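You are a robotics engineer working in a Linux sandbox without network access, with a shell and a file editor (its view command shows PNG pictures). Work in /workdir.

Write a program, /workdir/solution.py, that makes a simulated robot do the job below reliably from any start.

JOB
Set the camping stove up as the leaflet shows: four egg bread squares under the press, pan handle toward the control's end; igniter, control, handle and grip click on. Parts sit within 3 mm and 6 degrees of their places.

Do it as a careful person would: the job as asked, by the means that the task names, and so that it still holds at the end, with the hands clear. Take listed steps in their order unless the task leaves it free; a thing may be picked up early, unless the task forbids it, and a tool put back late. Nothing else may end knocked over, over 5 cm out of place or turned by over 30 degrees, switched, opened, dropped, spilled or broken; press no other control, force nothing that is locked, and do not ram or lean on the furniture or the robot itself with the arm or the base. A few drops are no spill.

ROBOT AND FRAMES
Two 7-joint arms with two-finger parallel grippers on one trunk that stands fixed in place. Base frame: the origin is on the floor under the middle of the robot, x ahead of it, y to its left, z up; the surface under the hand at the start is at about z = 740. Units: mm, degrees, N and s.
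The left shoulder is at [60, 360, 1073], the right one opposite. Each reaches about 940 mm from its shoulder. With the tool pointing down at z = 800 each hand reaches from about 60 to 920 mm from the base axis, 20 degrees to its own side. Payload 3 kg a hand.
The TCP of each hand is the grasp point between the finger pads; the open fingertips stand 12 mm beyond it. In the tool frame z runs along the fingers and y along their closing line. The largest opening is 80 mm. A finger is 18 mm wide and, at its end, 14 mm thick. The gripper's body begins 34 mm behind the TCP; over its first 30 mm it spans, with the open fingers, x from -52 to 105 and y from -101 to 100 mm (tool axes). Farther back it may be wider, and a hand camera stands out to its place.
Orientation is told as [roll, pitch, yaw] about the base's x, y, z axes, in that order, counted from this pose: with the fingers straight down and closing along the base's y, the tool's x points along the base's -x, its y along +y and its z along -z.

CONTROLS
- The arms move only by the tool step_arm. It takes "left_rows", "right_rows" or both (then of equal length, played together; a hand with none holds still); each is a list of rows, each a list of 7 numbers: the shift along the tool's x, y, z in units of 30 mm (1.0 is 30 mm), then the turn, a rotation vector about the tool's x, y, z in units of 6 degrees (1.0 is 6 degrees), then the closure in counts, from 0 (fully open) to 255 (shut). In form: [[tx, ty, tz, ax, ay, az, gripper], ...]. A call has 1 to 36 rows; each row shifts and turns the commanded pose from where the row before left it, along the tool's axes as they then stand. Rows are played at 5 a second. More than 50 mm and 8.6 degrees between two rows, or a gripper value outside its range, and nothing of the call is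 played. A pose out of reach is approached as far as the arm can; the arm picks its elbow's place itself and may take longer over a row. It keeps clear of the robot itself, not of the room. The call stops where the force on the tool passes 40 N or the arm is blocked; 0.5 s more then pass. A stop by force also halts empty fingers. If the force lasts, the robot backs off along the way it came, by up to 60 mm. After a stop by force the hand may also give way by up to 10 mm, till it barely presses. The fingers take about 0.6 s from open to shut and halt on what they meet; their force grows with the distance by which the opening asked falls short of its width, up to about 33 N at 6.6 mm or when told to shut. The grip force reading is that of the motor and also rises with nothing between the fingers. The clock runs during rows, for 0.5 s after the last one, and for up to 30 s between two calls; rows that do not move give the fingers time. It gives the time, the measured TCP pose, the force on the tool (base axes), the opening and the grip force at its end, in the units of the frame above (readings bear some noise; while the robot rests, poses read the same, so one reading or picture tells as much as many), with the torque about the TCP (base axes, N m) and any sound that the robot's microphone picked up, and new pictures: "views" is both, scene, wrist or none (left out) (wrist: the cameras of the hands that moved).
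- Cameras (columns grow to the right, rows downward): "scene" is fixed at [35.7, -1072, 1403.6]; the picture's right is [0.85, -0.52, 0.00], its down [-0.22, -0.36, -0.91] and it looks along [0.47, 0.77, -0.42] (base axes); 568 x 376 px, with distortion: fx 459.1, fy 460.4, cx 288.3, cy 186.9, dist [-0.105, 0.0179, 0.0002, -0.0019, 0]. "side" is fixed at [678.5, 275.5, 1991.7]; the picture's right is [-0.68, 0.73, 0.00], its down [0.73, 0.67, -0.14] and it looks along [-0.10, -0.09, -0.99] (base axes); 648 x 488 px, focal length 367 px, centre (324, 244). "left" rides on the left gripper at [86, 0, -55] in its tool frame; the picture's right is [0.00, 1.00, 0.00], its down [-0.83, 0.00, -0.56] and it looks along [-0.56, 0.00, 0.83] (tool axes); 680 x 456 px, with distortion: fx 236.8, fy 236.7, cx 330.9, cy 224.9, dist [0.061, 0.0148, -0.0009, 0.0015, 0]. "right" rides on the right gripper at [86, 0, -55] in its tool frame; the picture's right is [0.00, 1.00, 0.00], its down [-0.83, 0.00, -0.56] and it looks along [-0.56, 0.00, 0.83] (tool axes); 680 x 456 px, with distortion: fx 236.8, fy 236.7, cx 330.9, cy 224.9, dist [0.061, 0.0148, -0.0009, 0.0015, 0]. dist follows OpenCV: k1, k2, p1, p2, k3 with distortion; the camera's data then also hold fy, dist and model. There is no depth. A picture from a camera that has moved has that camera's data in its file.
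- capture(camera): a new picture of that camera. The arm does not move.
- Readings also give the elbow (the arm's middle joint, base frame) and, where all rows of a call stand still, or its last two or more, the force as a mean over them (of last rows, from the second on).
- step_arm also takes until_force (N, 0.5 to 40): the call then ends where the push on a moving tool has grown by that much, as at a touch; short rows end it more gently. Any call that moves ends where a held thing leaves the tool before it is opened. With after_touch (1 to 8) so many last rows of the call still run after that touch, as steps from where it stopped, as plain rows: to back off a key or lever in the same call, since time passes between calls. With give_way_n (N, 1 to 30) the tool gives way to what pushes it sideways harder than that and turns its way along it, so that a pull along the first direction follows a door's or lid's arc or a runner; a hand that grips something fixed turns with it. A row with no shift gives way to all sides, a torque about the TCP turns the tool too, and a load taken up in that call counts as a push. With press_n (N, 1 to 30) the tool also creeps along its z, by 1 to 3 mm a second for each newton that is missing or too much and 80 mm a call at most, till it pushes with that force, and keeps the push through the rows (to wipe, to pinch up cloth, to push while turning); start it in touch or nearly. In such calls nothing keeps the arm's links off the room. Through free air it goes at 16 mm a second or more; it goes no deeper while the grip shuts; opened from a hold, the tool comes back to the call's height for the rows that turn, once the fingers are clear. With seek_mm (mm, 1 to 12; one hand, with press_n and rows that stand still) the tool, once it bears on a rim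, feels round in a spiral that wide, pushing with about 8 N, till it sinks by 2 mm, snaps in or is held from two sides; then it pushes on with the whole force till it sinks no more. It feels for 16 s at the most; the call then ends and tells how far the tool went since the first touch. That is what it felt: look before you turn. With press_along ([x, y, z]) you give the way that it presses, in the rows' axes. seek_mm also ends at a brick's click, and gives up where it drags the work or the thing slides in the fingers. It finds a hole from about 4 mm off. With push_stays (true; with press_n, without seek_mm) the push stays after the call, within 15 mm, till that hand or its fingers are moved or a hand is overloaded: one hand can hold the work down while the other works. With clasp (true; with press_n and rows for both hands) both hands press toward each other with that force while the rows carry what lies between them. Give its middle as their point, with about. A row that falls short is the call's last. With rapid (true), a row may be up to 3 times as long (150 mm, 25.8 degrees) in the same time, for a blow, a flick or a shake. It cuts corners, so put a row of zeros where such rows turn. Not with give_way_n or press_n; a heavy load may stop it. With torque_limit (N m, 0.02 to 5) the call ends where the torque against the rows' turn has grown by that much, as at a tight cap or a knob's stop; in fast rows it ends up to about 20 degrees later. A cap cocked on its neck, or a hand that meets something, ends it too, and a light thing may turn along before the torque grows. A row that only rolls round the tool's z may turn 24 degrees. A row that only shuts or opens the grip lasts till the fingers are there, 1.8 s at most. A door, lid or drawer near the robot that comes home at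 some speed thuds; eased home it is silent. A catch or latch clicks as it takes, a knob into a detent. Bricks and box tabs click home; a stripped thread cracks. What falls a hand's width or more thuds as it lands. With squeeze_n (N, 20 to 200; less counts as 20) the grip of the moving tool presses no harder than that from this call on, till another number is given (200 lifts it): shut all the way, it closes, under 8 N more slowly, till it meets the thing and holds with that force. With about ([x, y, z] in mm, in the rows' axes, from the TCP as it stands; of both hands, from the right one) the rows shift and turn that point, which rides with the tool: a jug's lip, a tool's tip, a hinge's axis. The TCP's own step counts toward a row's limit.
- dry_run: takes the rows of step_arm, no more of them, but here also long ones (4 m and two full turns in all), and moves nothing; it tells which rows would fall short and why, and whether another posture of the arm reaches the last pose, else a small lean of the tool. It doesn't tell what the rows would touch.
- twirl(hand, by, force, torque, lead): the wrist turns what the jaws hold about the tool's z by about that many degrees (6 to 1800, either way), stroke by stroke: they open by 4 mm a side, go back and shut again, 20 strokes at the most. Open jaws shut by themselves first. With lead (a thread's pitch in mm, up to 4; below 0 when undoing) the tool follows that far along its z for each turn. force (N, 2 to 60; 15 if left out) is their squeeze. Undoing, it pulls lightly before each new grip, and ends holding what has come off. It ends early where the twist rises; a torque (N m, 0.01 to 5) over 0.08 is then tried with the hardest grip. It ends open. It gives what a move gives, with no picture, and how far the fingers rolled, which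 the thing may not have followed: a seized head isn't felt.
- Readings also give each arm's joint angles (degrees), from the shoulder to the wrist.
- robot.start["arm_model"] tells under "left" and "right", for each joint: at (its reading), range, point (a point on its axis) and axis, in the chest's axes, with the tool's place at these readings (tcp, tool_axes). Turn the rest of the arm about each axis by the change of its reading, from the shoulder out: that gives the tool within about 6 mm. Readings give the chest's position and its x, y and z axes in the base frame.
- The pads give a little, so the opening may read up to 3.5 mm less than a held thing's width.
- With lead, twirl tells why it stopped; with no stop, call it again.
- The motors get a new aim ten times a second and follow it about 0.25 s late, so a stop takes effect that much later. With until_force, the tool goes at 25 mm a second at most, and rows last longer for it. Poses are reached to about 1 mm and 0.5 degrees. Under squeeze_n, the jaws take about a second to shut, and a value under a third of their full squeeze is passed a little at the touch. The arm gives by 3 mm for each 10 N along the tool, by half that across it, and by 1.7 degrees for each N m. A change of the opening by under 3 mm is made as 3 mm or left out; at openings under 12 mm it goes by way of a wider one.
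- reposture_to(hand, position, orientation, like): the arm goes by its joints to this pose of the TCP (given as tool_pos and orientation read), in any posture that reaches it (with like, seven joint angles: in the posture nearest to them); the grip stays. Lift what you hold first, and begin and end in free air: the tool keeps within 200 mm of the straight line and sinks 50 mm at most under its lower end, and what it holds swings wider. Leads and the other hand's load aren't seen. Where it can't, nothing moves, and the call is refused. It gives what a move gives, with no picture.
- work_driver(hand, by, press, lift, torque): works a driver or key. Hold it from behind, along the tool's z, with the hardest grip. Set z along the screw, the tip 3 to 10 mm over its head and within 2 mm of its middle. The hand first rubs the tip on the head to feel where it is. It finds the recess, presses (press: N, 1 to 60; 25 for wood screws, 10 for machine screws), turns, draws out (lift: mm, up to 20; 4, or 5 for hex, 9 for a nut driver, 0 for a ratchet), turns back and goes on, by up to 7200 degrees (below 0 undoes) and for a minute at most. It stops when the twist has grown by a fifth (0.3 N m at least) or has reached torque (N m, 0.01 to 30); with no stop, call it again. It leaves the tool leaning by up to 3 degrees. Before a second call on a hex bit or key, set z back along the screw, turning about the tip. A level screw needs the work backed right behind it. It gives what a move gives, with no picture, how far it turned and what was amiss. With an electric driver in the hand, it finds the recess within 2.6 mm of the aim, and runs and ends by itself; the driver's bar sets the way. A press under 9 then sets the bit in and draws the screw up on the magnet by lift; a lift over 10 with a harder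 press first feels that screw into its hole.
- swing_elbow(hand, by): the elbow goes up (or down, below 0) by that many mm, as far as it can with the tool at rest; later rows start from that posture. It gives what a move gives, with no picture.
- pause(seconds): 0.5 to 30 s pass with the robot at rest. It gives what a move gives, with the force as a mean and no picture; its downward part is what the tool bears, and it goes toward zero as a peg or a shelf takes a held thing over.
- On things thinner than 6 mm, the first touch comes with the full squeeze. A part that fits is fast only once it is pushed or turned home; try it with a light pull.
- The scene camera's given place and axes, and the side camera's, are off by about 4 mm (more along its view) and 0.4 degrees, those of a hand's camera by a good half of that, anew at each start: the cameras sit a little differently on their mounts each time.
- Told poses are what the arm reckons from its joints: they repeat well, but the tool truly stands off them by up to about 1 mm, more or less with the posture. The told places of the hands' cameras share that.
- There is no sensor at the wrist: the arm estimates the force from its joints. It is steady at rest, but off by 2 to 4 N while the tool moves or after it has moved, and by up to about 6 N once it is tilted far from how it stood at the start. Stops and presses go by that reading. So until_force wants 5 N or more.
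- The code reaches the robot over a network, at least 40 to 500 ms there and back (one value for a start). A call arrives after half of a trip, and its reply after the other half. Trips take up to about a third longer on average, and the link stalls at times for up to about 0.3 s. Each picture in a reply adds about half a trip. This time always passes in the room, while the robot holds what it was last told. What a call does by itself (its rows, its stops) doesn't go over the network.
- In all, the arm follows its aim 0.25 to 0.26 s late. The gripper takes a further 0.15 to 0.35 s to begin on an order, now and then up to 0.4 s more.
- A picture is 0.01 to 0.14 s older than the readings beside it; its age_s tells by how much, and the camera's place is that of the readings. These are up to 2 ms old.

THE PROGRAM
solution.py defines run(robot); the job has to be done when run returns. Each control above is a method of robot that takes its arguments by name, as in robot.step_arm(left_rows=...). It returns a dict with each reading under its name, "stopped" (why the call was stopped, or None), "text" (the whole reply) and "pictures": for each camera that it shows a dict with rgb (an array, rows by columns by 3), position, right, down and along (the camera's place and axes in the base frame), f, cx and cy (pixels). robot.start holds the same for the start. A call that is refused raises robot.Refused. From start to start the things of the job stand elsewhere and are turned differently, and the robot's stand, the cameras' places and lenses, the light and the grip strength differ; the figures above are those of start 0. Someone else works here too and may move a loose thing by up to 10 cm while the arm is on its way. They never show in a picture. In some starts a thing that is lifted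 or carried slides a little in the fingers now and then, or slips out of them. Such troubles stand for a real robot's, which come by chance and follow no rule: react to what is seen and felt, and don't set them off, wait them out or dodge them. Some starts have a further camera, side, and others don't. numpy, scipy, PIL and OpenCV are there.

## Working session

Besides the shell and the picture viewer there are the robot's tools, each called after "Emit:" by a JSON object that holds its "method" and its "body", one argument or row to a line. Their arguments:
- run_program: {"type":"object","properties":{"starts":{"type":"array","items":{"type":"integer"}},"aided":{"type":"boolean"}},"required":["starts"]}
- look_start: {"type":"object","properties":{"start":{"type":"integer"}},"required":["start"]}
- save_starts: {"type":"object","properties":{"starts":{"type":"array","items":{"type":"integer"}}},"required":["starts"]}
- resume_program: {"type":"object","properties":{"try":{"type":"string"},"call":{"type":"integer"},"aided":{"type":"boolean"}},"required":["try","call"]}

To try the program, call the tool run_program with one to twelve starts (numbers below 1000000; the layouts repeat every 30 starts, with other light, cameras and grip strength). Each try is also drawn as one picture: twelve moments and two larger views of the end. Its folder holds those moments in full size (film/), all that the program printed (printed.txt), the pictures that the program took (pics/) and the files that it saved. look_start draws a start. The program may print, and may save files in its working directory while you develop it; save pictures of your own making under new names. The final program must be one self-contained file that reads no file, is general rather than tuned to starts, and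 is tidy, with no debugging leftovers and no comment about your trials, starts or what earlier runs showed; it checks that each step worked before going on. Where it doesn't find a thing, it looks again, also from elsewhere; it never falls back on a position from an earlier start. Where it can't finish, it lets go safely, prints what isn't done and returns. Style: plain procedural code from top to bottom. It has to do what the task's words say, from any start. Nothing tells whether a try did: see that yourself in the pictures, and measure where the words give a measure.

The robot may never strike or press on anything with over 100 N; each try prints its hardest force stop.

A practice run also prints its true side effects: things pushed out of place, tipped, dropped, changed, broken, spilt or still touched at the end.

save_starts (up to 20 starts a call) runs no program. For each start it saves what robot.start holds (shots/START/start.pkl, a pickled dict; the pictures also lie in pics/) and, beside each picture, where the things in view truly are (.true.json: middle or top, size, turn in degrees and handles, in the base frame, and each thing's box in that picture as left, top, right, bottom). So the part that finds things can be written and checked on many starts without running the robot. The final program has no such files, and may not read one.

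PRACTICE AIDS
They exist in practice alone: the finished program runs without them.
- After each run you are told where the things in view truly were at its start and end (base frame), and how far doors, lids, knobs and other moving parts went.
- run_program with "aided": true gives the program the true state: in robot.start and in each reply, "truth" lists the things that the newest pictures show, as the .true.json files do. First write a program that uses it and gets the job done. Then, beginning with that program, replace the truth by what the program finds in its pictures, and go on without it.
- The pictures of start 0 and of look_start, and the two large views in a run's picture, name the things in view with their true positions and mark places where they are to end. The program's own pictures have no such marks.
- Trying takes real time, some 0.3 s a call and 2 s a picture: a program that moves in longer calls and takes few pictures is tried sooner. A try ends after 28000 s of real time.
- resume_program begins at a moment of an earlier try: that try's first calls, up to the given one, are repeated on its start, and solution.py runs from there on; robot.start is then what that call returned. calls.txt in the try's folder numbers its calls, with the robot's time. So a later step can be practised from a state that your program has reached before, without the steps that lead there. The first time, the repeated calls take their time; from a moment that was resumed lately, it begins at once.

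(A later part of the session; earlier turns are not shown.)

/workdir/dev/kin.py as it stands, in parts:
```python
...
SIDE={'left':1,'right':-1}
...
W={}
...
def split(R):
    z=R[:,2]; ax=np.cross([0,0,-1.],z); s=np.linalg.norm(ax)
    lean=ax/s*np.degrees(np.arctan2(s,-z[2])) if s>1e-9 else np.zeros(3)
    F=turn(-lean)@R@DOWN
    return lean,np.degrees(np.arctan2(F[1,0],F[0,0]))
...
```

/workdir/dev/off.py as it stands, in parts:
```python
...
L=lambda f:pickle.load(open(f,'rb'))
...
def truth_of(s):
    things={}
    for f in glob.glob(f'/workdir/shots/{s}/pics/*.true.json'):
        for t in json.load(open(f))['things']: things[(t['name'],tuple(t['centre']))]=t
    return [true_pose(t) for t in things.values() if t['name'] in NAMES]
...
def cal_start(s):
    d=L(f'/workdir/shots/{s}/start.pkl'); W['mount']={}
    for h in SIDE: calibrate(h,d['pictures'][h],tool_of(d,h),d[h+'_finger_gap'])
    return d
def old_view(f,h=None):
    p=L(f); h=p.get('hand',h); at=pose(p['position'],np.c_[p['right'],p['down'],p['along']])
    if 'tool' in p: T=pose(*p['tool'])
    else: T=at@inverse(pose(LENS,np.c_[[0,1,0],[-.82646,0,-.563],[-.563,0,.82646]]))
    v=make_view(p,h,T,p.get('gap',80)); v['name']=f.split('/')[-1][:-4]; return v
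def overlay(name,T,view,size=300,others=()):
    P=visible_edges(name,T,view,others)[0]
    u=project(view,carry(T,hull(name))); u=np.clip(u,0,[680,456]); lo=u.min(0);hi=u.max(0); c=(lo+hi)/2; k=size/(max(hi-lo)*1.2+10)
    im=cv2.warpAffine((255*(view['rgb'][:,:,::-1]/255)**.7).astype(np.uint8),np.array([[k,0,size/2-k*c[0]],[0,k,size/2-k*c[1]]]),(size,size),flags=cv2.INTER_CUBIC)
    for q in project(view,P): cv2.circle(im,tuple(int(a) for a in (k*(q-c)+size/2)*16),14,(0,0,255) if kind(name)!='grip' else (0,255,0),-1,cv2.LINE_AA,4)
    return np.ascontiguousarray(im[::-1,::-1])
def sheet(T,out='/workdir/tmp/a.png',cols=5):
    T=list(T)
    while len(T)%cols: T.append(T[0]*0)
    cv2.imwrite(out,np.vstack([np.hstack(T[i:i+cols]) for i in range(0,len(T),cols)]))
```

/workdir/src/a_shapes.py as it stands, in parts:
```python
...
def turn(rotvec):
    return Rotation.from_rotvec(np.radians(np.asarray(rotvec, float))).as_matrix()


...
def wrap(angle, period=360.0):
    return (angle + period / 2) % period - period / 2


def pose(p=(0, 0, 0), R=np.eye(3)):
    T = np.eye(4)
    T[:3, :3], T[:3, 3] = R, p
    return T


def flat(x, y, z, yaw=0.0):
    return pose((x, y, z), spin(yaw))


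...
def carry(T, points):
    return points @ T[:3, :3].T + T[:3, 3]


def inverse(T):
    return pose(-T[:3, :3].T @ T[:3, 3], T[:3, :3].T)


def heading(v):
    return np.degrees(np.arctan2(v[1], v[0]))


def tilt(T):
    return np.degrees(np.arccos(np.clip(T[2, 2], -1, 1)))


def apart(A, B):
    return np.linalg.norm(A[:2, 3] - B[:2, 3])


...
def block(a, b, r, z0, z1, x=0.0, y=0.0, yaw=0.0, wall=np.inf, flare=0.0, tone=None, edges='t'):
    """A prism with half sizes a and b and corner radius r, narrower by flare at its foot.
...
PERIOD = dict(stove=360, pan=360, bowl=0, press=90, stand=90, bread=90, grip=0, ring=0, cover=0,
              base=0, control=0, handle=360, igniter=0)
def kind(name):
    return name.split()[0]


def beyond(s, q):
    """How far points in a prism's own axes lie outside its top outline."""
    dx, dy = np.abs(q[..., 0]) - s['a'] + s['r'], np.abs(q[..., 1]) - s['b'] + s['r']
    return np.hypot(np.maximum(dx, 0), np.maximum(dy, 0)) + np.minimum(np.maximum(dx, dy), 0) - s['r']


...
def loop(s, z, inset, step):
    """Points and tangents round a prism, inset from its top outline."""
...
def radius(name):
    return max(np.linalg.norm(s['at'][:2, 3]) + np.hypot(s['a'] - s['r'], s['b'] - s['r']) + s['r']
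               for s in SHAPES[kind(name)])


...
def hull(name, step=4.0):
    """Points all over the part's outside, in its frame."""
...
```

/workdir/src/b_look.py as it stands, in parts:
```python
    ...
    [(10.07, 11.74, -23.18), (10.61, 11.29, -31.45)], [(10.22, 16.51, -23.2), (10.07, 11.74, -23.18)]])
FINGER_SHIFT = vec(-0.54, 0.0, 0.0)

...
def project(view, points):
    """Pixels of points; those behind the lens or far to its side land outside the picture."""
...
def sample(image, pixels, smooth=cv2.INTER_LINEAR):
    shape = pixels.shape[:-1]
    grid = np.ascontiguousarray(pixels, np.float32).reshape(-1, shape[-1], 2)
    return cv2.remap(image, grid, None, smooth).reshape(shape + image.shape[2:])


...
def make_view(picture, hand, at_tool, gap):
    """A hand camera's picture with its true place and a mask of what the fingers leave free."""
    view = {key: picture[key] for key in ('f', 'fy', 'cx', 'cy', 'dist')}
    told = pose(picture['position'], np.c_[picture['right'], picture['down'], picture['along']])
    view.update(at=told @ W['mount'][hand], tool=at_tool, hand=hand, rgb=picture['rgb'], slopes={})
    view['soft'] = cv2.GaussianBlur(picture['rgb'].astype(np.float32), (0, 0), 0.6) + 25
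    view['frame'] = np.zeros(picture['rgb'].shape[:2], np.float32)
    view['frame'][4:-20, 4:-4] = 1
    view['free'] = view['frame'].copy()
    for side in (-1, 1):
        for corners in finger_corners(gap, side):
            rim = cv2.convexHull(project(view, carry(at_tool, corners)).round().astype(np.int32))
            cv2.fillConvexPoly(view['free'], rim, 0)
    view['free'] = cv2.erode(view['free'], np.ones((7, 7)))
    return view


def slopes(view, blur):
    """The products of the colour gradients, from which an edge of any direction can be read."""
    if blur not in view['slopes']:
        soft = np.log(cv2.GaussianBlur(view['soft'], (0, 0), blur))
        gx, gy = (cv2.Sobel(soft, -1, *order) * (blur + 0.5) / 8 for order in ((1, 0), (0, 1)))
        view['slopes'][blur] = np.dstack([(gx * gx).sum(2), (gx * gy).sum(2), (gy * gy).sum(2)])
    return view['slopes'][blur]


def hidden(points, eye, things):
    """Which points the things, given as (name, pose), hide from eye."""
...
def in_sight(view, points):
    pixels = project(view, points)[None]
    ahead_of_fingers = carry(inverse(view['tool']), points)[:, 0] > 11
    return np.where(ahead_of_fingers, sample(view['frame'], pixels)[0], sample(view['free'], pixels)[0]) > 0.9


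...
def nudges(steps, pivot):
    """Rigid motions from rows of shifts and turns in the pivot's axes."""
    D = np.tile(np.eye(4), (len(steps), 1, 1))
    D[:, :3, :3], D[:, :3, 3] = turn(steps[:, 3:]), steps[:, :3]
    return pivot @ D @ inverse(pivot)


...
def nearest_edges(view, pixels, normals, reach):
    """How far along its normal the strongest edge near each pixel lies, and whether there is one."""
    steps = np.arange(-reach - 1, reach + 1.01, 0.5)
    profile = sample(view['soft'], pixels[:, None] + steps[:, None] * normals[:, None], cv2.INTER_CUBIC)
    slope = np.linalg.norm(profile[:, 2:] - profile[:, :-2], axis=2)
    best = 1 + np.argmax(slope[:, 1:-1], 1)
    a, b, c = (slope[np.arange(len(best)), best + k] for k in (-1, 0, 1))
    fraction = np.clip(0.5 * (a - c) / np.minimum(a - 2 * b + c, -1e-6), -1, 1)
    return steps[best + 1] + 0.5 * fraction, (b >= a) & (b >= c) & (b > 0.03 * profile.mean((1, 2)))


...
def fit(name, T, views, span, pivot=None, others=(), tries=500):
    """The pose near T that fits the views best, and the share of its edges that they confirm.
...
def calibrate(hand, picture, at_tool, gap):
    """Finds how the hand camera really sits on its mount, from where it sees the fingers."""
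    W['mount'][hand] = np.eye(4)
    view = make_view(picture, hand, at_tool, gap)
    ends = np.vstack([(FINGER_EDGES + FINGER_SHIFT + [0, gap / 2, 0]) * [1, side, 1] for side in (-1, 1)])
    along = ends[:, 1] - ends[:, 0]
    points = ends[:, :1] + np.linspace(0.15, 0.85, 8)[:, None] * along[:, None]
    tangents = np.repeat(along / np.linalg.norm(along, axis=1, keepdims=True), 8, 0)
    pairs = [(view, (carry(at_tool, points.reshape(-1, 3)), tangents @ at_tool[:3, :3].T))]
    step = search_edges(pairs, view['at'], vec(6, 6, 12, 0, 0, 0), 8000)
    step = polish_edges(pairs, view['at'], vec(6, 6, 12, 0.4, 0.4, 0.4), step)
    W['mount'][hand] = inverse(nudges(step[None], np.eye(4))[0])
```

```bash
cd /workdir; python3 - <<'E'
s=open('src/b_look.py').read()
s=s.replace("""    view['log'] = cv2.GaussianBlur(np.log(picture['rgb'].astype(np.float32) + 25), (0, 0), 0.6)
""","""    view['soft'] = cv2.GaussianBlur(picture['rgb'].astype(np.float32), (0, 0), 0.6) + 25
""").replace("cv2.GaussianBlur(view['log'], (0, 0), blur)","np.log(cv2.GaussianBlur(view['soft'], (0, 0), blur))").replace("sample(view['log'], pixels[:, None]","sample(view['soft'], pixels[:, None]").replace("(b > 0.05)","(b > 0.03 * profile.mean((1, 2)))")
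open('src/b_look.py','w').write(s)
E
cat > tmp/t2.py <<'E'
exec(open('/workdir/dev/off.py').read())
cal_start(1); A=[]
for f in sorted(glob.glob('runs/015_start1/n*.pkl')):
    v=old_view(f); p=L(f); T,q=fit('stove',flat(634,-40,740,-90.4),[v],(3,3,3,0,0,1))
    told=p['position']-p['tool'][1]@LENS; c=carry(T,vec(-30,0,62))
    A.append(np.r_[c,c+p['tool'][0]-told,c+p['cmd']-told,q]); print(A[-1])
A=np.array(A); print(A.std(0)); print(A[1::2].std(0))
E
python3 tmp/t2.py
```

```text
[634.92  -9.61 802.12 635.24  -9.75 801.52 634.86  -9.53 801.46   0.61]
[634.85  -9.63 801.89 634.87  -9.58 801.59 634.67  -9.4  801.96   0.63]
[634.94  -9.75 801.84 635.17  -9.7  801.74 634.71  -9.42 802.1    0.63]
[635.21  -9.7  801.83 634.84  -9.75 801.63 634.75  -9.35 801.85   0.63]
[635.08  -9.62 801.83 634.95  -9.91 801.33 634.5   -9.81 802.31   0.62]
[634.96  -9.99 801.66 634.99  -9.73 801.66 634.54  -9.36 802.01   0.62]
[635.07  -9.63 802.06 635.02  -9.77 801.96 634.62 -10.04 802.33   0.62]
[634.97  -9.7  801.92 634.99  -9.75 801.52 634.34  -9.83 802.1    0.63]
[634.96  -9.67 801.63 634.78  -9.62 801.63 634.27 -10.02 801.72   0.63]
[635.18  -9.65 801.8  634.81  -9.49 801.5  634.49  -9.58 801.8    0.63]
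[634.92  -9.67 801.89 634.94  -9.72 801.29 634.86 -10.09 801.64   0.64]
[634.8   -9.71 801.94 634.52  -9.86 801.64 634.14  -9.45 801.88   0.63]
[634.94  -9.82 801.86 635.36  -9.76 801.46 634.92  -9.72 802.08   0.63]
[634.86  -9.63 801.68 634.89  -9.78 801.48 634.27 -10.06 801.6    0.63]
[635.15  -9.65 801.8  634.95  -9.73 801.8  634.82 -10.42 801.4    0.63]
[634.95  -9.7  801.82 634.78  -9.75 801.82 634.24  -9.3  801.47   0.65]
[634.93  -9.81 801.64 634.46  -9.69 801.19 634.37  -9.7  801.38   0.64]
[634.68  -9.6  802.1  634.9   -9.75 801.7  634.44  -9.71 801.7    0.61]
[635.06  -9.37 802.   635.17  -9.75 801.6  634.33 -10.15 801.51   0.62]
[634.61  -9.44 802.07 634.52  -9.65 801.52 634.43  -9.62 801.77   0.63]
[0.15 0.12 0.14 0.23 0.09 0.18 0.23 0.31 0.28 0.01]
[0.18 0.13 0.14 0.16 0.1  0.1  0.18 0.23 0.18 0.01]
```

```bash
cd /workdir; cat > tmp/t2.py <<'E'
exec(open('/workdir/dev/off.py').read())
B=[]
for s in list(range(1,11))+[0]:
  for h in 'lr':
    A=[]
    for f in sorted(glob.glob(f'runs/006_start{s}/s{h}?.pkl') if s else glob.glob(f'runs/005_start0/cal_{h}*.pkl')):
        p=L(f); at=inverse(pose(*p['tool']))@pose(p['position'],np.c_[p['right'],p['down'],p['along']]); A.append(np.r_[at[:3,3],np.degrees(np.arctan2(-at[0,2],at[2,2]))])
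    print(s,h,np.mean(A,0),np.std(A,0)); B+=A
print(np.mean(B,0),np.std(B,0))
E
python3 tmp/t2.py
```

```text
1 l [ 86.48  -0.2  -55.28  34.29] [0.12 0.2  0.26 0.02]
1 r [ 86.07  -0.02 -55.08  34.29] [0.18 0.14 0.16 0.03]
2 l [ 86.31   0.36 -55.03  34.27] [0.09 0.07 0.18 0.01]
2 r [ 85.98   0.18 -55.35  34.26] [0.03 0.08 0.21 0.03]
3 l [ 86.3   -0.03 -55.01  34.2 ] [0.24 0.34 0.21 0.06]
3 r [ 86.19  -0.11 -55.19  34.27] [0.21 0.22 0.2  0.06]
4 l [ 84.99   0.16 -55.43  34.22] [0.08 0.31 0.07 0.03]
4 r [ 85.37   0.1  -55.09  34.26] [0.1  0.17 0.13 0.03]
5 l [ 85.92   0.61 -55.33  34.2 ] [0.31 0.1  0.14 0.03]
5 r [ 85.72   0.2  -55.17  34.24] [0.21 0.25 0.3  0.03]
6 l [ 86.5    0.22 -55.12  34.32] [0.37 0.25 0.27 0.03]
6 r [ 86.35  -0.06 -55.45  34.37] [0.31 0.03 0.18 0.04]
7 l [ 85.69  -0.61 -55.06  34.07] [0.09 0.46 0.23 0.02]
7 r [ 85.89  -0.34 -55.23  34.08] [0.2  0.12 0.08 0.03]
8 l [ 85.98  -0.71 -55.21  34.29] [0.1  0.21 0.22 0.01]
8 r [ 85.91  -0.28 -55.49  34.29] [0.17 0.1  0.15 0.01]
9 l [ 85.4   -0.45 -55.47  34.21] [0.15 0.18 0.07 0.04]
9 r [ 85.4   -0.03 -55.44  34.23] [0.13 0.08 0.26 0.04]
10 l [ 86.11   0.55 -55.22  34.23] [0.36 0.14 0.17 0.06]
10 r [ 86.75   0.2  -54.81  34.27] [0.32 0.18 0.42 0.04]
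0 l [ 85.54   0.29 -55.15  34.26] [0.59 0.31 0.24 0.04]
0 r [ 85.66  -0.21 -55.34  34.22] [0.3  0.26 0.19 0.07]
[ 85.91  -0.   -55.22  34.24] [0.5  0.41 0.27 0.07]
```

```bash
cd /workdir
python3 - <<'E'
s=open('src/b_look.py').read()
s=s.replace("""    told = pose(picture['position'], np.c_[picture['right'], picture['down'], picture['along']])
    view.update(at=told @ W['mount'][hand], tool""","""    view.update(at=at_tool @ W['lens'][hand], tool""")
s=s.replace("""    W['mount'][hand] = np.eye(4)
""","""    W['lens'][hand] = inverse(at_tool) @ pose(picture['position'],
                                              np.c_[picture['right'], picture['down'], picture['along']])
""").replace("W['mount'][hand] = inverse(nudges(step[None], np.eye(4))[0])","W['lens'][hand] = W['lens'][hand] @ inverse(nudges(step[None], np.eye(4))[0])")
s=s.replace("FINGER_SHIFT = vec(-0.54, 0.0, 0.0)","FINGER_SHIFT = vec(0.0, 0.0, 0.0)")
open('src/b_look.py','w').write(s)
s=open('dev/off.py').read().replace("W['mount']={}","W['lens']={}")
open('dev/off.py','w').write(s)
E
cat > tmp/t1.py <<'E'
exec(open('/workdir/dev/off.py').read())
_,xs=L('tmp/finger.pkl'); E=[]; NOM=pose(LENS,np.c_[[0,1,0],[-.82646,0,-.563],[-.563,0,.82646]])
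for s in range(20):
    cal_start(s)
    for k,h in enumerate(SIDE):
        M=inverse(NOM)@W['lens'][h]; x=np.r_[M[:3,3],np.degrees(Rotation.from_matrix(M[:3,:3]).as_rotvec())]; E.append(x-xs[2*s+k])
E=np.array(E); print(E.mean(0),E.std(0),abs(E-E.mean(0)).max(0))
# gauge check: the same things seen from opposite yaws
cal_start(1)
for i in range(4):
    v=old_view(f'runs/007_start1/peg{i}.pkl'); T,q=fit('stove',flat(634,-40,740,-90.4),[v],(3,3,3,0,0,1)); print(v['tool'][:3,3],heading(-v['tool'][:3,0]),carry(T,vec(-30,0,62)),heading(T[:3,0]),q)
cal_start(0)
for h in SIDE:
  for f in sorted(glob.glob(f'runs/005_start0/cal_{h}*.pkl')):
    v=old_view(f); T,q=fit('stove',flat(602,72,740,179),[v],(4,4,4,0,0,1.5)); print(h,v['tool'][:3,3],round(heading(-v['tool'][:3,0])),carry(T,vec(-30,0,62)),round(heading(T[:3,0]),2),round(q,2))
E
python3 tmp/t1.py
```

```text
[-0.   -0.04 -0.09  0.    0.   -0.  ] [0.1  0.04 0.05 0.02 0.04 0.02] [0.33 0.11 0.11 0.05 0.14 0.09]
[641.8 -10.4 861.7] 0.1 [634.32 -10.13 801.47] -90.48465489916681 0.6482500796094839
[614.   18.1 862.2] 89.99999999999999 [634.12  -9.87 801.64] -90.4882935806393 0.628270738692532
[627.7 -34.  862.2] -60.20000000000001 [634.42 -10.45 801.67] -90.42745733447519 0.600505644861071
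[585.6  -9.5 862.4] -179.8 [634.09  -9.96 801.85] -90.5367402858704 0.545421207840544
left [619.2  56.6 872.4] -90 [632.54  70.04 801.61] 178.8 0.64
left [637.5  75.4 869.8] 30 [632.8   70.79 801.67] 179.1 0.64
left [662.6  49.1 914.1] -20 [632.79  70.26 800.47] 178.93 0.67
left [636.2  66.1 879.6] 0 [633.09  70.58 801.47] 178.88 0.63
left [643.   42.  865.4] -45 [632.99  70.38 801.19] 178.86 0.66
left [619.3  22.8 868.6] -90 [632.56  70.29 801.08] 178.86 0.64
left [582.   34.6 874.4] -140 [632.06  70.51 801.37] 178.93 0.62
right [636.1  64.  878.3] 0 [632.68  70.32 800.02] 178.88 0.63
right [642.8  87.3 865.1] 45 [632.54  70.63 800.25] 178.98 0.61
right [619.8 106.5 868.7] 90 [632.25  70.86 800.34] 178.77 0.63
right [582.5  94.7 874.8] 140 [631.65  70.75 800.37] 178.77 0.6
right [619.7  72.8 872. ] 90 [632.15  70.94 800.48] 178.86 0.61
right [637.9  53.9 869.7] -30 [632.37  70.09 800.4 ] 178.81 0.62
```

```bash
cd /workdir; sed -i 's/FINGER_SHIFT = vec(0.0, 0.0, 0.0)/FINGER_SHIFT = vec(0.3, 0.0, 0.0)/' src/b_look.py; cat > tmp/t3.py <<'E'
exec(open('/workdir/dev/off.py').read())
import matplotlib
E
python3 tmp/t3.py 2>&1 | tail -1; cat > tmp/t3.py <<'E'
exec(open('/workdir/dev/off.py').read())
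S={}; rng=np.random.default_rng(0)
def feat(v):
    l=np.log(cv2.GaussianBlur(v['rgb'].astype(np.float32),(0,0),1.0)+6); return np.dstack([l[...,0]-l[...,1],l[...,1]-l[...,2],l.mean(2)])
for s in range(1,11):
    cal_start(s); TT=truth_of(s); y0=None
    for f in sorted(glob.glob(f'runs/006_start{s}/s[lr]?.pkl')):
        v=old_view(f); F=feat(v); eye=v['at'][:3,3]
        P=np.c_[rng.uniform(330,840,3000),rng.uniform(-280,500,3000),np.full(3000,740.)]
        P=np.vstack([P]); P=P[in_sight(v,P)]; P=P[~hidden(P,eye,TT)]; P=P[np.linalg.norm(P-eye,axis=1)<520]
        w=sample(F,project(v,P)[None])[0]; ref=np.median(w,0); S.setdefault('wood',[]).append(w-ref); S.setdefault('ref',[]).append(ref[None])
        for n,T in TT:
            if n=='igniter': P=T[:3,3]+[0,0,9]+rng.uniform(-3,3,(20,3))*[1,1,0]; key='igniter'; todo=[(key,P)]
            else:
                todo=[]
                for so in SHAPES[n]:
                    if so['tone']:
                        q=np.c_[rng.uniform(-1,1,(200,2))*[so['a'],so['b']],np.full(200,so['z1'])]; d=beyond(so,q); q=q[(d<-2)&(d>-so['wall']+2)]
                        if len(q): todo.append((n+' '+so['tone'],carry(T@so['at'],q)))
            for key,P in todo:
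                P=P[in_sight(v,P)&(np.linalg.norm(P-eye,axis=1)<480)]
                if len(P) and key!='igniter': P=P[~hidden(P+[0,0,.3],eye,TT)]
                if len(P)>3: S.setdefault(key,[]).append(np.median(sample(F,project(v,P)[None])[0],0)[None]-ref)
for k,a in S.items():
    a=np.vstack(a); print(f'{k:14s}',len(a),*[np.percentile(a[:,j],[2,15,50,85,98]) for j in range(3)])
E
python3 tmp/t3.py
```

```text
ModuleNotFoundError: No module named 'matplotlib'
wood           60793 [-0.11 -0.03  0.    0.03  0.1 ] [-0.2  -0.1   0.    0.1   0.26] [-1.08 -0.32  0.    0.26  0.5 ]
ref            70 [0.18 0.23 0.26 0.3  0.32] [0.24 0.31 0.39 0.5  0.56] [3.96 4.19 4.41 4.63 4.86]
stove grey     67 [-0.28 -0.27 -0.26 -0.24 -0.22] [-0.45 -0.42 -0.35 -0.24 -0.2 ] [0.36 0.49 0.68 0.89 1.01]
stove brass    42 [-0.11 -0.04  0.02  0.04  0.06] [0.36 0.55 0.71 0.82 0.86] [-0.22 -0.12  0.15  0.57  0.78]
bowl grey      21 [-0.25 -0.24 -0.23 -0.22 -0.21] [-0.3  -0.27 -0.24 -0.17 -0.15] [0.04 0.11 0.29 0.41 0.46]
stand dark     61 [-0.21 -0.15 -0.09 -0.04  0.  ] [-0.27 -0.21 -0.11  0.03  0.1 ] [-1.33 -1.21 -0.88 -0.69 -0.56]
pan dark       40 [-0.29 -0.27 -0.25 -0.24 -0.23] [-0.43 -0.39 -0.35 -0.31 -0.26] [-0.73 -0.65 -0.51 -0.07  0.21]
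pan grey       32 [-0.26 -0.25 -0.24 -0.23 -0.21] [-0.34 -0.33 -0.27 -0.23 -0.2 ] [0.08 0.17 0.31 0.46 0.61]
press grey     30 [-0.25 -0.24 -0.23 -0.21 -0.21] [-0.3  -0.27 -0.25 -0.18 -0.14] [-0.05  0.03  0.17  0.27  0.36]
bread yellow   142 [-0.22 -0.19 -0.17 -0.15 -0.12] [0.2  0.27 0.36 0.4  0.46] [0.1  0.44 0.64 0.8  1.  ]
handle grey    32 [-0.29 -0.27 -0.26 -0.25 -0.23] [-0.46 -0.43 -0.37 -0.3  -0.25] [0.43 0.51 0.69 0.87 1.03]
handle brown   33 [-0.05  0.03  0.13  0.15  0.17] [-0.27 -0.16 -0.07 -0.02  0.03] [-0.52 -0.27 -0.06  0.13  0.27]
ring brass     36 [-0.24 -0.04  0.    0.01  0.03] [-0.04  0.58  0.77  0.89  0.98] [-0.28 -0.12  0.11  0.44  0.77]
igniter        29 [-0.27 -0.24 -0.23 -0.2  -0.19] [-0.44 -0.36 -0.29 -0.22 -0.15] [0.31 0.58 0.86 1.08 1.27]
control dark   27 [-0.27 -0.26 -0.24 -0.23 -0.21] [-0.46 -0.38 -0.34 -0.28 -0.22] [-0.85 -0.72 -0.53 -0.2  -0.13]
base grey      30 [-0.27 -0.26 -0.26 -0.24 -0.22] [-0.44 -0.41 -0.34 -0.26 -0.24] [0.12 0.21 0.37 0.62 0.8 ]
cover dark     35 [-0.28 -0.26 -0.24 -0.23 -0.23] [-0.5  -0.44 -0.34 -0.28 -0.26] [-0.96 -0.79 -0.62 -0.18  0.15]
grip red       31 [0.43 0.73 0.91 1.01 1.19] [-0.3  -0.27 -0.17 -0.12 -0.08] [-0.36 -0.29 -0.18  0.24  0.49]
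```

```bash
cd /workdir; cat > src/c_find.py <<'E'
# ---------------------------------------------------------------- finding the parts on the table

CELL = 2.5
MAP_X, MAP_Y = np.arange(150, 1150, CELL), np.arange(-800, 800, CELL)
MAP = np.stack(np.broadcast_arrays(MAP_X[:, None], MAP_Y, 0.0), -1).astype(np.float32)
COUNT = dict.fromkeys(SHAPES, 1) | dict(bread=4)
LYING = pose((-10, 0, 7), turn([0, 90, 0]))
LEAFLET_LEAN = 0.65


def cell_of(points):
    i = np.clip((points[..., 0] - MAP_X[0]) / CELL + 0.5, 0, len(MAP_X) - 1).astype(int)
    j = np.clip((points[..., 1] - MAP_Y[0]) / CELL + 0.5, 0, len(MAP_Y) - 1).astype(int)
    return i, j


def brush(size):
    n = 2 * round(size / CELL) + 1
    return cv2.getStructuringElement(cv2.MORPH_ELLIPSE, (n, n))


def ramp(value, start, end):
    return np.clip((value - start) / (end - start), 0, 1)


def add_tones(view):
    """Grades each pixel from 0 to 1 for each tone, with the bare table's colour as the reference."""
    log = np.log(cv2.GaussianBlur(view['rgb'].astype(np.float32), (0, 0), 1.0) + 6)
    colour = np.dstack([log[..., 0] - log[..., 1], log[..., 1] - log[..., 2], log.mean(2)])
    table = (MAP[::6, ::6] + TABLE * UP).reshape(-1, 3)
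    table = table[in_sight(view, table) & (np.linalg.norm(table - view['at'][:3, 3], axis=1) < 520)]
    seen = sample(colour, project(view, table)[None])[0]
    warm = seen[(seen[:, 0] > 0.13) & (seen[:, 0] < 0.5)]
    red, yellow, light = np.moveaxis(colour - np.median(warm if len(warm) > 20 else seen, 0), -1, 0)
    not_green = ramp(red, -0.5, -0.38)
    view['tones'] = dict(
        grey=ramp(red, -0.1, -0.18) * ramp(yellow, 0.05, -0.08) * ramp(light, -0.6, -0.1) * not_green,
        dark=ramp(red, -0.03, -0.14) * ramp(yellow, 0.2, 0) * ramp(light, 0.25, -0.25) * not_green,
        yellow=ramp(red, -0.04, -0.11) * ramp(yellow, 0.05, 0.2) * not_green,
        brass=ramp(yellow, 0.3, 0.5) * ramp(red, -0.14, -0.07) * ramp(red, 0.35, 0.2),
        red=ramp(red, 0.35, 0.6),
        brown=ramp(red - 0.3 * yellow, 0.05, 0.12) * ramp(red, 0.5, 0.3),
        wood=ramp(abs(red - 0.3 * yellow), 0.12, 0.08) * ramp(abs(yellow), 0.42, 0.32) * ramp(red, -0.17, -0.12))
    view['planes'] = {}


def plane(view, z):
    """The pixel of each map cell at height z, and how much this view counts there."""
    z = round(z / 4) * 4
    if z not in view['planes']:
        points = MAP[::2, ::2] + z * UP
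        pixels = cv2.resize(project(view, points).astype(np.float32), MAP.shape[1::-1]) 
        reach = np.linalg.norm(MAP + z * UP - view['at'][:3, 3], axis=-1)
        view['planes'][z] = pixels, (sample(view['free'], pixels) * (300 / reach) ** 6).astype(np.float32)
    return view['planes'][z]


def tone_map(views, tone, z):
    total, weights = 0, 0.002
    for view in views:
        pixels, weight = plane(view, z)
        total, weights = total + sample(view['tones'][tone], pixels) * weight, weights + weight
    return total / weights


def relief(name, T):
    """The part's top surface as a height map over the table."""
    top = np.zeros(MAP.shape[:2], np.float32)
    for s in SHAPES[kind(name)]:
        if tilt(T) > 10:
            rim = carry(T, np.vstack([loop(s, z, 0, 3)[0] for z in (s['z0'], s['z1'])]))
            patch = cv2.fillConvexPoly(0 * top, cv2.convexHull(np.int32(np.transpose(cell_of(rim)[::-1]))), 1)
            top = np.maximum(top, patch * rim[:, 2].max())
            continue
        (i0, i1), (j0, j1) = cell_of(T[:3, 3] + radius(name) * vec(-1.1, 1.1)[:, None])
        d = beyond(s, carry(inverse(T @ s['at']), MAP[i0:i1, j0:j1] + T[2, 3] * UP))
        top[i0:i1, j0:j1] = np.maximum(top[i0:i1, j0:j1], ((d < 0.5) & (d > -s['wall'] - 0.5)) * (T[2, 3] + s['z1']))
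    return top


def tone_kernels(name, yaw):
    """For each tone and height of the part, a kernel: that tone on the part, and not round it."""
    n = int((radius(name) + 12) / CELL)
    grid = np.stack(np.broadcast_arrays(np.arange(-n, n + 1)[:, None], np.arange(-n, n + 1), 0), -1) * CELL
    shape = [block(10, 7, 1, 0, 8, tone='grey')] if name == 'igniter' else SHAPES[name]
    areas, near = {}, np.full(grid.shape[:2], np.inf)
    for s in shape:
        d = beyond(s, carry(inverse(flat(0, 0, 0, yaw) @ s['at']), grid))
        d = np.maximum(d, -s['wall'] - d)
        near = np.minimum(near, d)
        if s['tone']:
            areas[s['tone'], s['z1']] = areas.get((s['tone'], s['z1']), False) | (d < 0)
    around = (near > 4) & (near < 12)
    share = {key: area.sum() ** 0.25 for key, area in areas.items()}
    return {key: (area / area.sum() - around / around.sum()) * share[key] / sum(share.values())
            for key, area in areas.items()}


def candidates(name, views, allowed, floor, number):
    """The places where the part's tones fit best, as (score, pose)."""
    period = 180 if name == 'igniter' else PERIOD[name]
    yaws = np.arange(0, max(period, 1), 6 if radius(name) > 60 else 15)
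    maps, best, best_yaw = {}, np.zeros(allowed.shape, np.float32), np.zeros(allowed.shape)
    for yaw in yaws:
        score = 0
        for (tone, z), kernel in tone_kernels(name, yaw).items():
            if (tone, z) not in maps:
                maps[tone, z] = tone_map(views, tone, floor + z)
            score = score + cv2.filter2D(maps[tone, z], -1, kernel.astype(np.float32))
        best_yaw[score > best] = yaw
        best = np.maximum(best, score)
    best *= allowed
    found = []
    for _ in range(number):
        i, j = np.unravel_index(np.argmax(best), best.shape)
        if best[i, j] < 0.1:
            break
        found.append((best[i, j], flat(MAP_X[i], MAP_Y[j], floor, best_yaw[i, j])))
        cv2.circle(best, (int(j), int(i)), round(max(0.4 * radius(name), 14) / CELL), 0, -1)
    return found


def best_views(views, T, number=4):
    place = T[None, :3, 3] + 10 * UP
    worth = [(0.3 + in_sight(view, place)[0]) * (sample(view['frame'], project(view, place)[None])[0, 0] + 0.1)
             / np.linalg.norm(place - view['at'][:3, 3]) for view in views]
    return [views[k] for k in np.argsort(worth)[::-1][:number]]


def locate(name, views, allowed, others, number=1, floor=TABLE):
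    """Up to number poses of a part in the views, the most convincing first."""
    results = []
    for score, T in candidates(name, views, allowed, floor, number + 3):
        if name == 'igniter':
            guesses = [T @ flat(0, 0, 0, yaw) @ LYING for yaw in (0, 180)] + [T]
        else:
            guesses = [T @ flat(0, 0, 0, yaw) for yaw in ((0, 180) if name == 'stove' else (0,))]
        fits = []
        for guess in guesses:
            turns = 20 if tilt(guess) > 45 else 9 if PERIOD[name] else 0
            fits.append(fit(name, guess, best_views(views, T), (6, 6, 0, 0, 0, turns), others=others, tries=250))
        T, support = max(fits, key=lambda f: f[1])
        results.append((score * support, support, T))
    results.sort(key=lambda r: -r[0])
    chosen = []
    for merit, support, T in results:
        if merit > 0.07 and support > 0.22 and all(apart(T, other) > radius(name) for other in chosen):
            chosen.append(T)
    return chosen[:number]


def silhouettes(view, things):
    mask = np.zeros(view['free'].shape, np.float32)
    for name, T in things:
        pixels = project(view, carry(T, hull(name, 8)))
        if np.abs(pixels).max() < 3000:
            cv2.fillConvexPoly(mask, cv2.convexHull(pixels.round().astype(np.int32)), 1)
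    return cv2.dilate(mask, np.ones((7, 7)))


def bare_table(views):
    """Where any view shows the table's wood."""
    bare = np.zeros(MAP.shape[:2], np.uint8)
    for view in views:
        pixels, weight = plane(view, TABLE)
        wood = np.uint8((sample(view['tones']['wood'], pixels) > 0.5) & (weight > 0.004))
        bare |= cv2.morphologyEx(wood, cv2.MORPH_OPEN, brush(3))
    return bare


def map_walls(views):
    """The heights of the walls and of the leaflets, which lean back from the edge of the bare table."""
    bare = cv2.morphologyEx(bare_table(views), cv2.MORPH_OPEN, brush(10))
    _, labels, stats, _ = cv2.connectedComponentsWithStats(bare)
    bare = (labels > 0) & (stats[labels, cv2.CC_STAT_AREA] * CELL ** 2 > 6000)
    rear, left = MAP_X[bare.sum(1) > 12].max(), MAP_Y[bare.sum(0) > 40].max()
    far = np.where(bare, MAP_X[:, None], 0).max(0)
    screened = (far < rear - 120) & (MAP_Y < left - 250)
    foot = np.median(far[screened & (np.abs(MAP_Y) < 200)]) if screened[np.abs(MAP_Y) < 200].any() else rear
    screened = np.uint8((far < foot + 30) & (MAP_Y < left - 250))[None]
    screened = cv2.morphologyEx(screened, cv2.MORPH_OPEN, np.ones((1, 50), np.uint8))[0]
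    room = TABLE + np.clip((MAP[..., 0] - foot) / LEAFLET_LEAN, 0, 285) * screened
    room[(MAP[..., 0] > rear) | (MAP[..., 1] > left)] = 3000
    return room.astype(np.float32)


def map_clutter(views, walls, things):
    """The heights of things that are no part of the job: whatever no view shows to be empty."""
    shown = np.zeros(MAP.shape[:2])
    for view in views:
        pixels, weight = plane(view, TABLE)
        shown += (weight > 0.01) * (1 - sample(silhouettes(view, things), pixels))
    taken = np.uint8((shown > 0.9) & (bare_table(views) == 0) & (walls <= TABLE) & (MAP[..., 0] > 330))
    for name, T in things:
        taken &= cv2.dilate(relief(name, T), brush(6)) == 0
    taken = cv2.morphologyEx(taken, cv2.MORPH_OPEN, brush(5)) > 0
    points, top = MAP[taken], np.full(taken.sum(), TABLE + 90.0)
    for z in TABLE + np.arange(85, 0, -5):
        for view in views if len(points) else ():
            pixels = project(view, points + z * UP)[:, None]
            wood = cv2.erode(view['tones']['wood'], np.ones((3, 3))) * view['free']
            top[sample(wood, pixels)[:, 0] > 0.5] = z
    clutter = np.full(MAP.shape[:2], TABLE, np.float32)
    clutter[taken] = top
    return clutter


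def open_table(walls, things):
    """The cells where the middle of a further part can lie."""
    top = walls
    for name, T in things:
        top = np.maximum(top, cv2.morphologyEx(relief(name, T), cv2.MORPH_CLOSE, brush(1)))
    return cv2.dilate(top, brush(6)) <= TABLE


E
cat > tmp/t4.py <<'E'
exec(open('/workdir/dev/off.py').read())
out=[]
for s in map(int,sys.argv[1:]):
    cal_start(s); TT=truth_of(s); t0=time.time()
    V=[old_view(f) for f in sorted(glob.glob(f'runs/006_start{s}/s[lr]?.pkl'))]
    for v in V: add_tones(v)
    walls=map_walls(V); things=[]; line=f'{s}: '
    for n in SHAPES:
        got=locate(n,V,open_table(walls,things),things,COUNT[n])
        if len(got)<COUNT[n]: line+=f' **{n} MISSING**'
        for T in got:
            c=T[:3,3]+(10*T[:3,2] if n=='igniter' else 0)
            t=min([t for m,t in TT if m==n],key=lambda t:np.linalg.norm(t[:2,3]-c[:2])); d=np.linalg.norm(t[:2,3]-c[:2]); dy=wrap(heading(T[:3,0])-heading(t[:3,0]),PERIOD[n]) if PERIOD[n] else 0
            if d>2.5 or abs(dy)>3 or (n=='igniter' and tilt(T)<45): line+=f' {n} d={d:.1f} yaw={dy:.0f} tilt={tilt(T):.0f};'
            things.append((n,T))
    cl=map_clutter(V,walls,things); print(line,f'{time.time()-t0:.0f}s')
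    H=np.maximum(walls,cl); im=cv2.applyColorMap(np.uint8(np.clip((H-TABLE)*2.5,0,255)),cv2.COLORMAP_JET)
    for n,T in things: im[relief(n,T)>0]=255
    out.append(im[::-1,::-1][20:-40,20:-60])
sheet(out,cols=3)
E
python3 tmp/t4.py 1 2 3 4 5 6 7 8 9 10
```

```text
1:  stand d=3.5 yaw=0 tilt=0; 8s
2:  stand d=3.9 yaw=1 tilt=0; 7s
3:  stand d=3.0 yaw=-0 tilt=0; 7s
4:  stand d=4.9 yaw=2 tilt=0; handle d=2.7 yaw=0 tilt=0; 7s
5:  stand d=4.4 yaw=-2 tilt=0; 7s
6:  stand d=5.3 yaw=1 tilt=0; 7s
7:  stand d=2.7 yaw=-0 tilt=0; bread d=2.5 yaw=-2 tilt=0; 7s
8:  stand d=3.5 yaw=0 tilt=0; 7s
9:  igniter d=3.7 yaw=0 tilt=90; 7s
10:  stand d=4.5 yaw=1 tilt=0; igniter d=2.7 yaw=0 tilt=90; 7s
```

View /workdir/tmp/a.png

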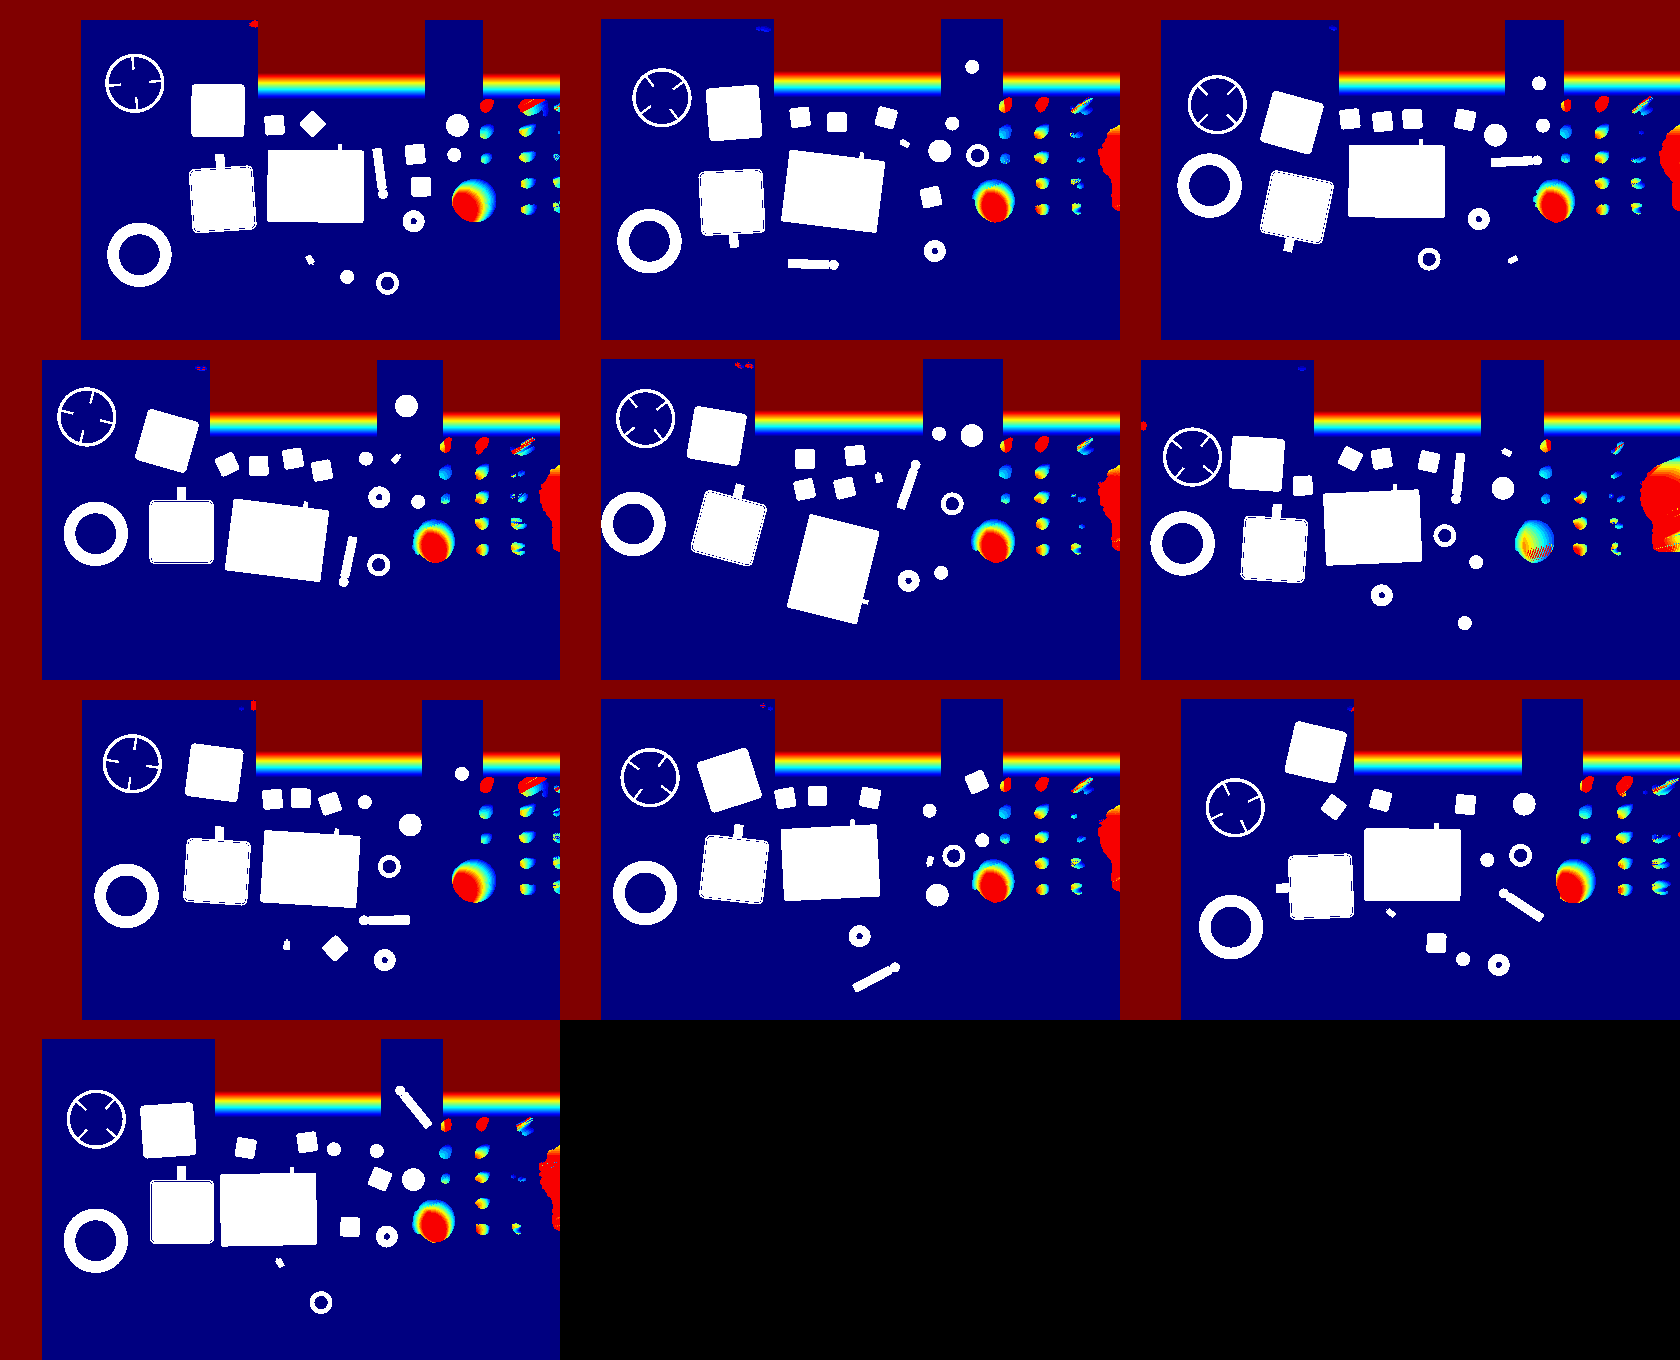

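```bash
cd /workdir
cat > tmp/t5.py <<'E'
exec(open('/workdir/dev/off.py').read())
cal_start(0); TT=truth_of(0); out=[]
for n,h,fs in [('stand','left','stand_a stand_b stand_c'),('bowl','left','bowl_a bowl_b'),('pan','left','pan_a pan_b'),('press','left','press_a press_b'),('bread','left','bread_a tab_a'),('base','right','base_a base_b'),('ring','right','ring_a ring_b'),('cover','right','cover_a cover_b'),('control','right','control_a control_b'),('handle','right','handle_a handle_b'),('igniter','right','igniter_a igniter_b')]:
    V=[old_view(f'runs/003_start0/{f}.pkl',h) for f in fs.split()]
    T0=[t for m,t in TT if m==n]; T0=max(T0,key=lambda t:t[1,3])
    if n=='igniter':
        T,q=max([fit(n,flat(389,-196,740,a)@LYING,V,(4,4,3,0,0,20)) for a in range(0,360,30)],key=lambda f:f[1])
    else: T,q=fit(n,T0,V,(4,4,4,0,0,4 if PERIOD[n] else 0))
    print(n,T[:3,3]-T0[:3,3],round(wrap(heading(T[:3,0])-heading(T0[:3,0])),1),round(q,2))
    out+=[overlay(n,T,v,330) for v in (V[::2] if n=='stand' else V[:2])]
sheet(out[:10],'tmp/a.png',5); sheet(out[10:],'tmp/b.png',4)
E
python3 tmp/t5.py
```

```text
stand [-0.67 -1.15  0.71] -0.3 0.56
bowl [ 1.04 -0.04  0.71] 0.0 0.77
pan [ 0.27 -0.01  0.33] 0.1 0.67
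press [ 0.3  -0.95  1.73] 0.4 0.62
bread [-0.05 -1.32  0.62] 0.6 0.66
base [-1.22 -0.77 -0.43] 0.0 0.69
ring [-0.84 -1.33 -0.62] 0.0 0.79
cover [-0.06 -0.94 -0.98] 0.0 0.51
control [ 0.81 -1.49 -5.81] 0.0 0.38
handle [-0.01 -0.99 -1.34] 0.0 0.52
igniter [-12.28  -0.84   6.91] 0.1 0.45
```

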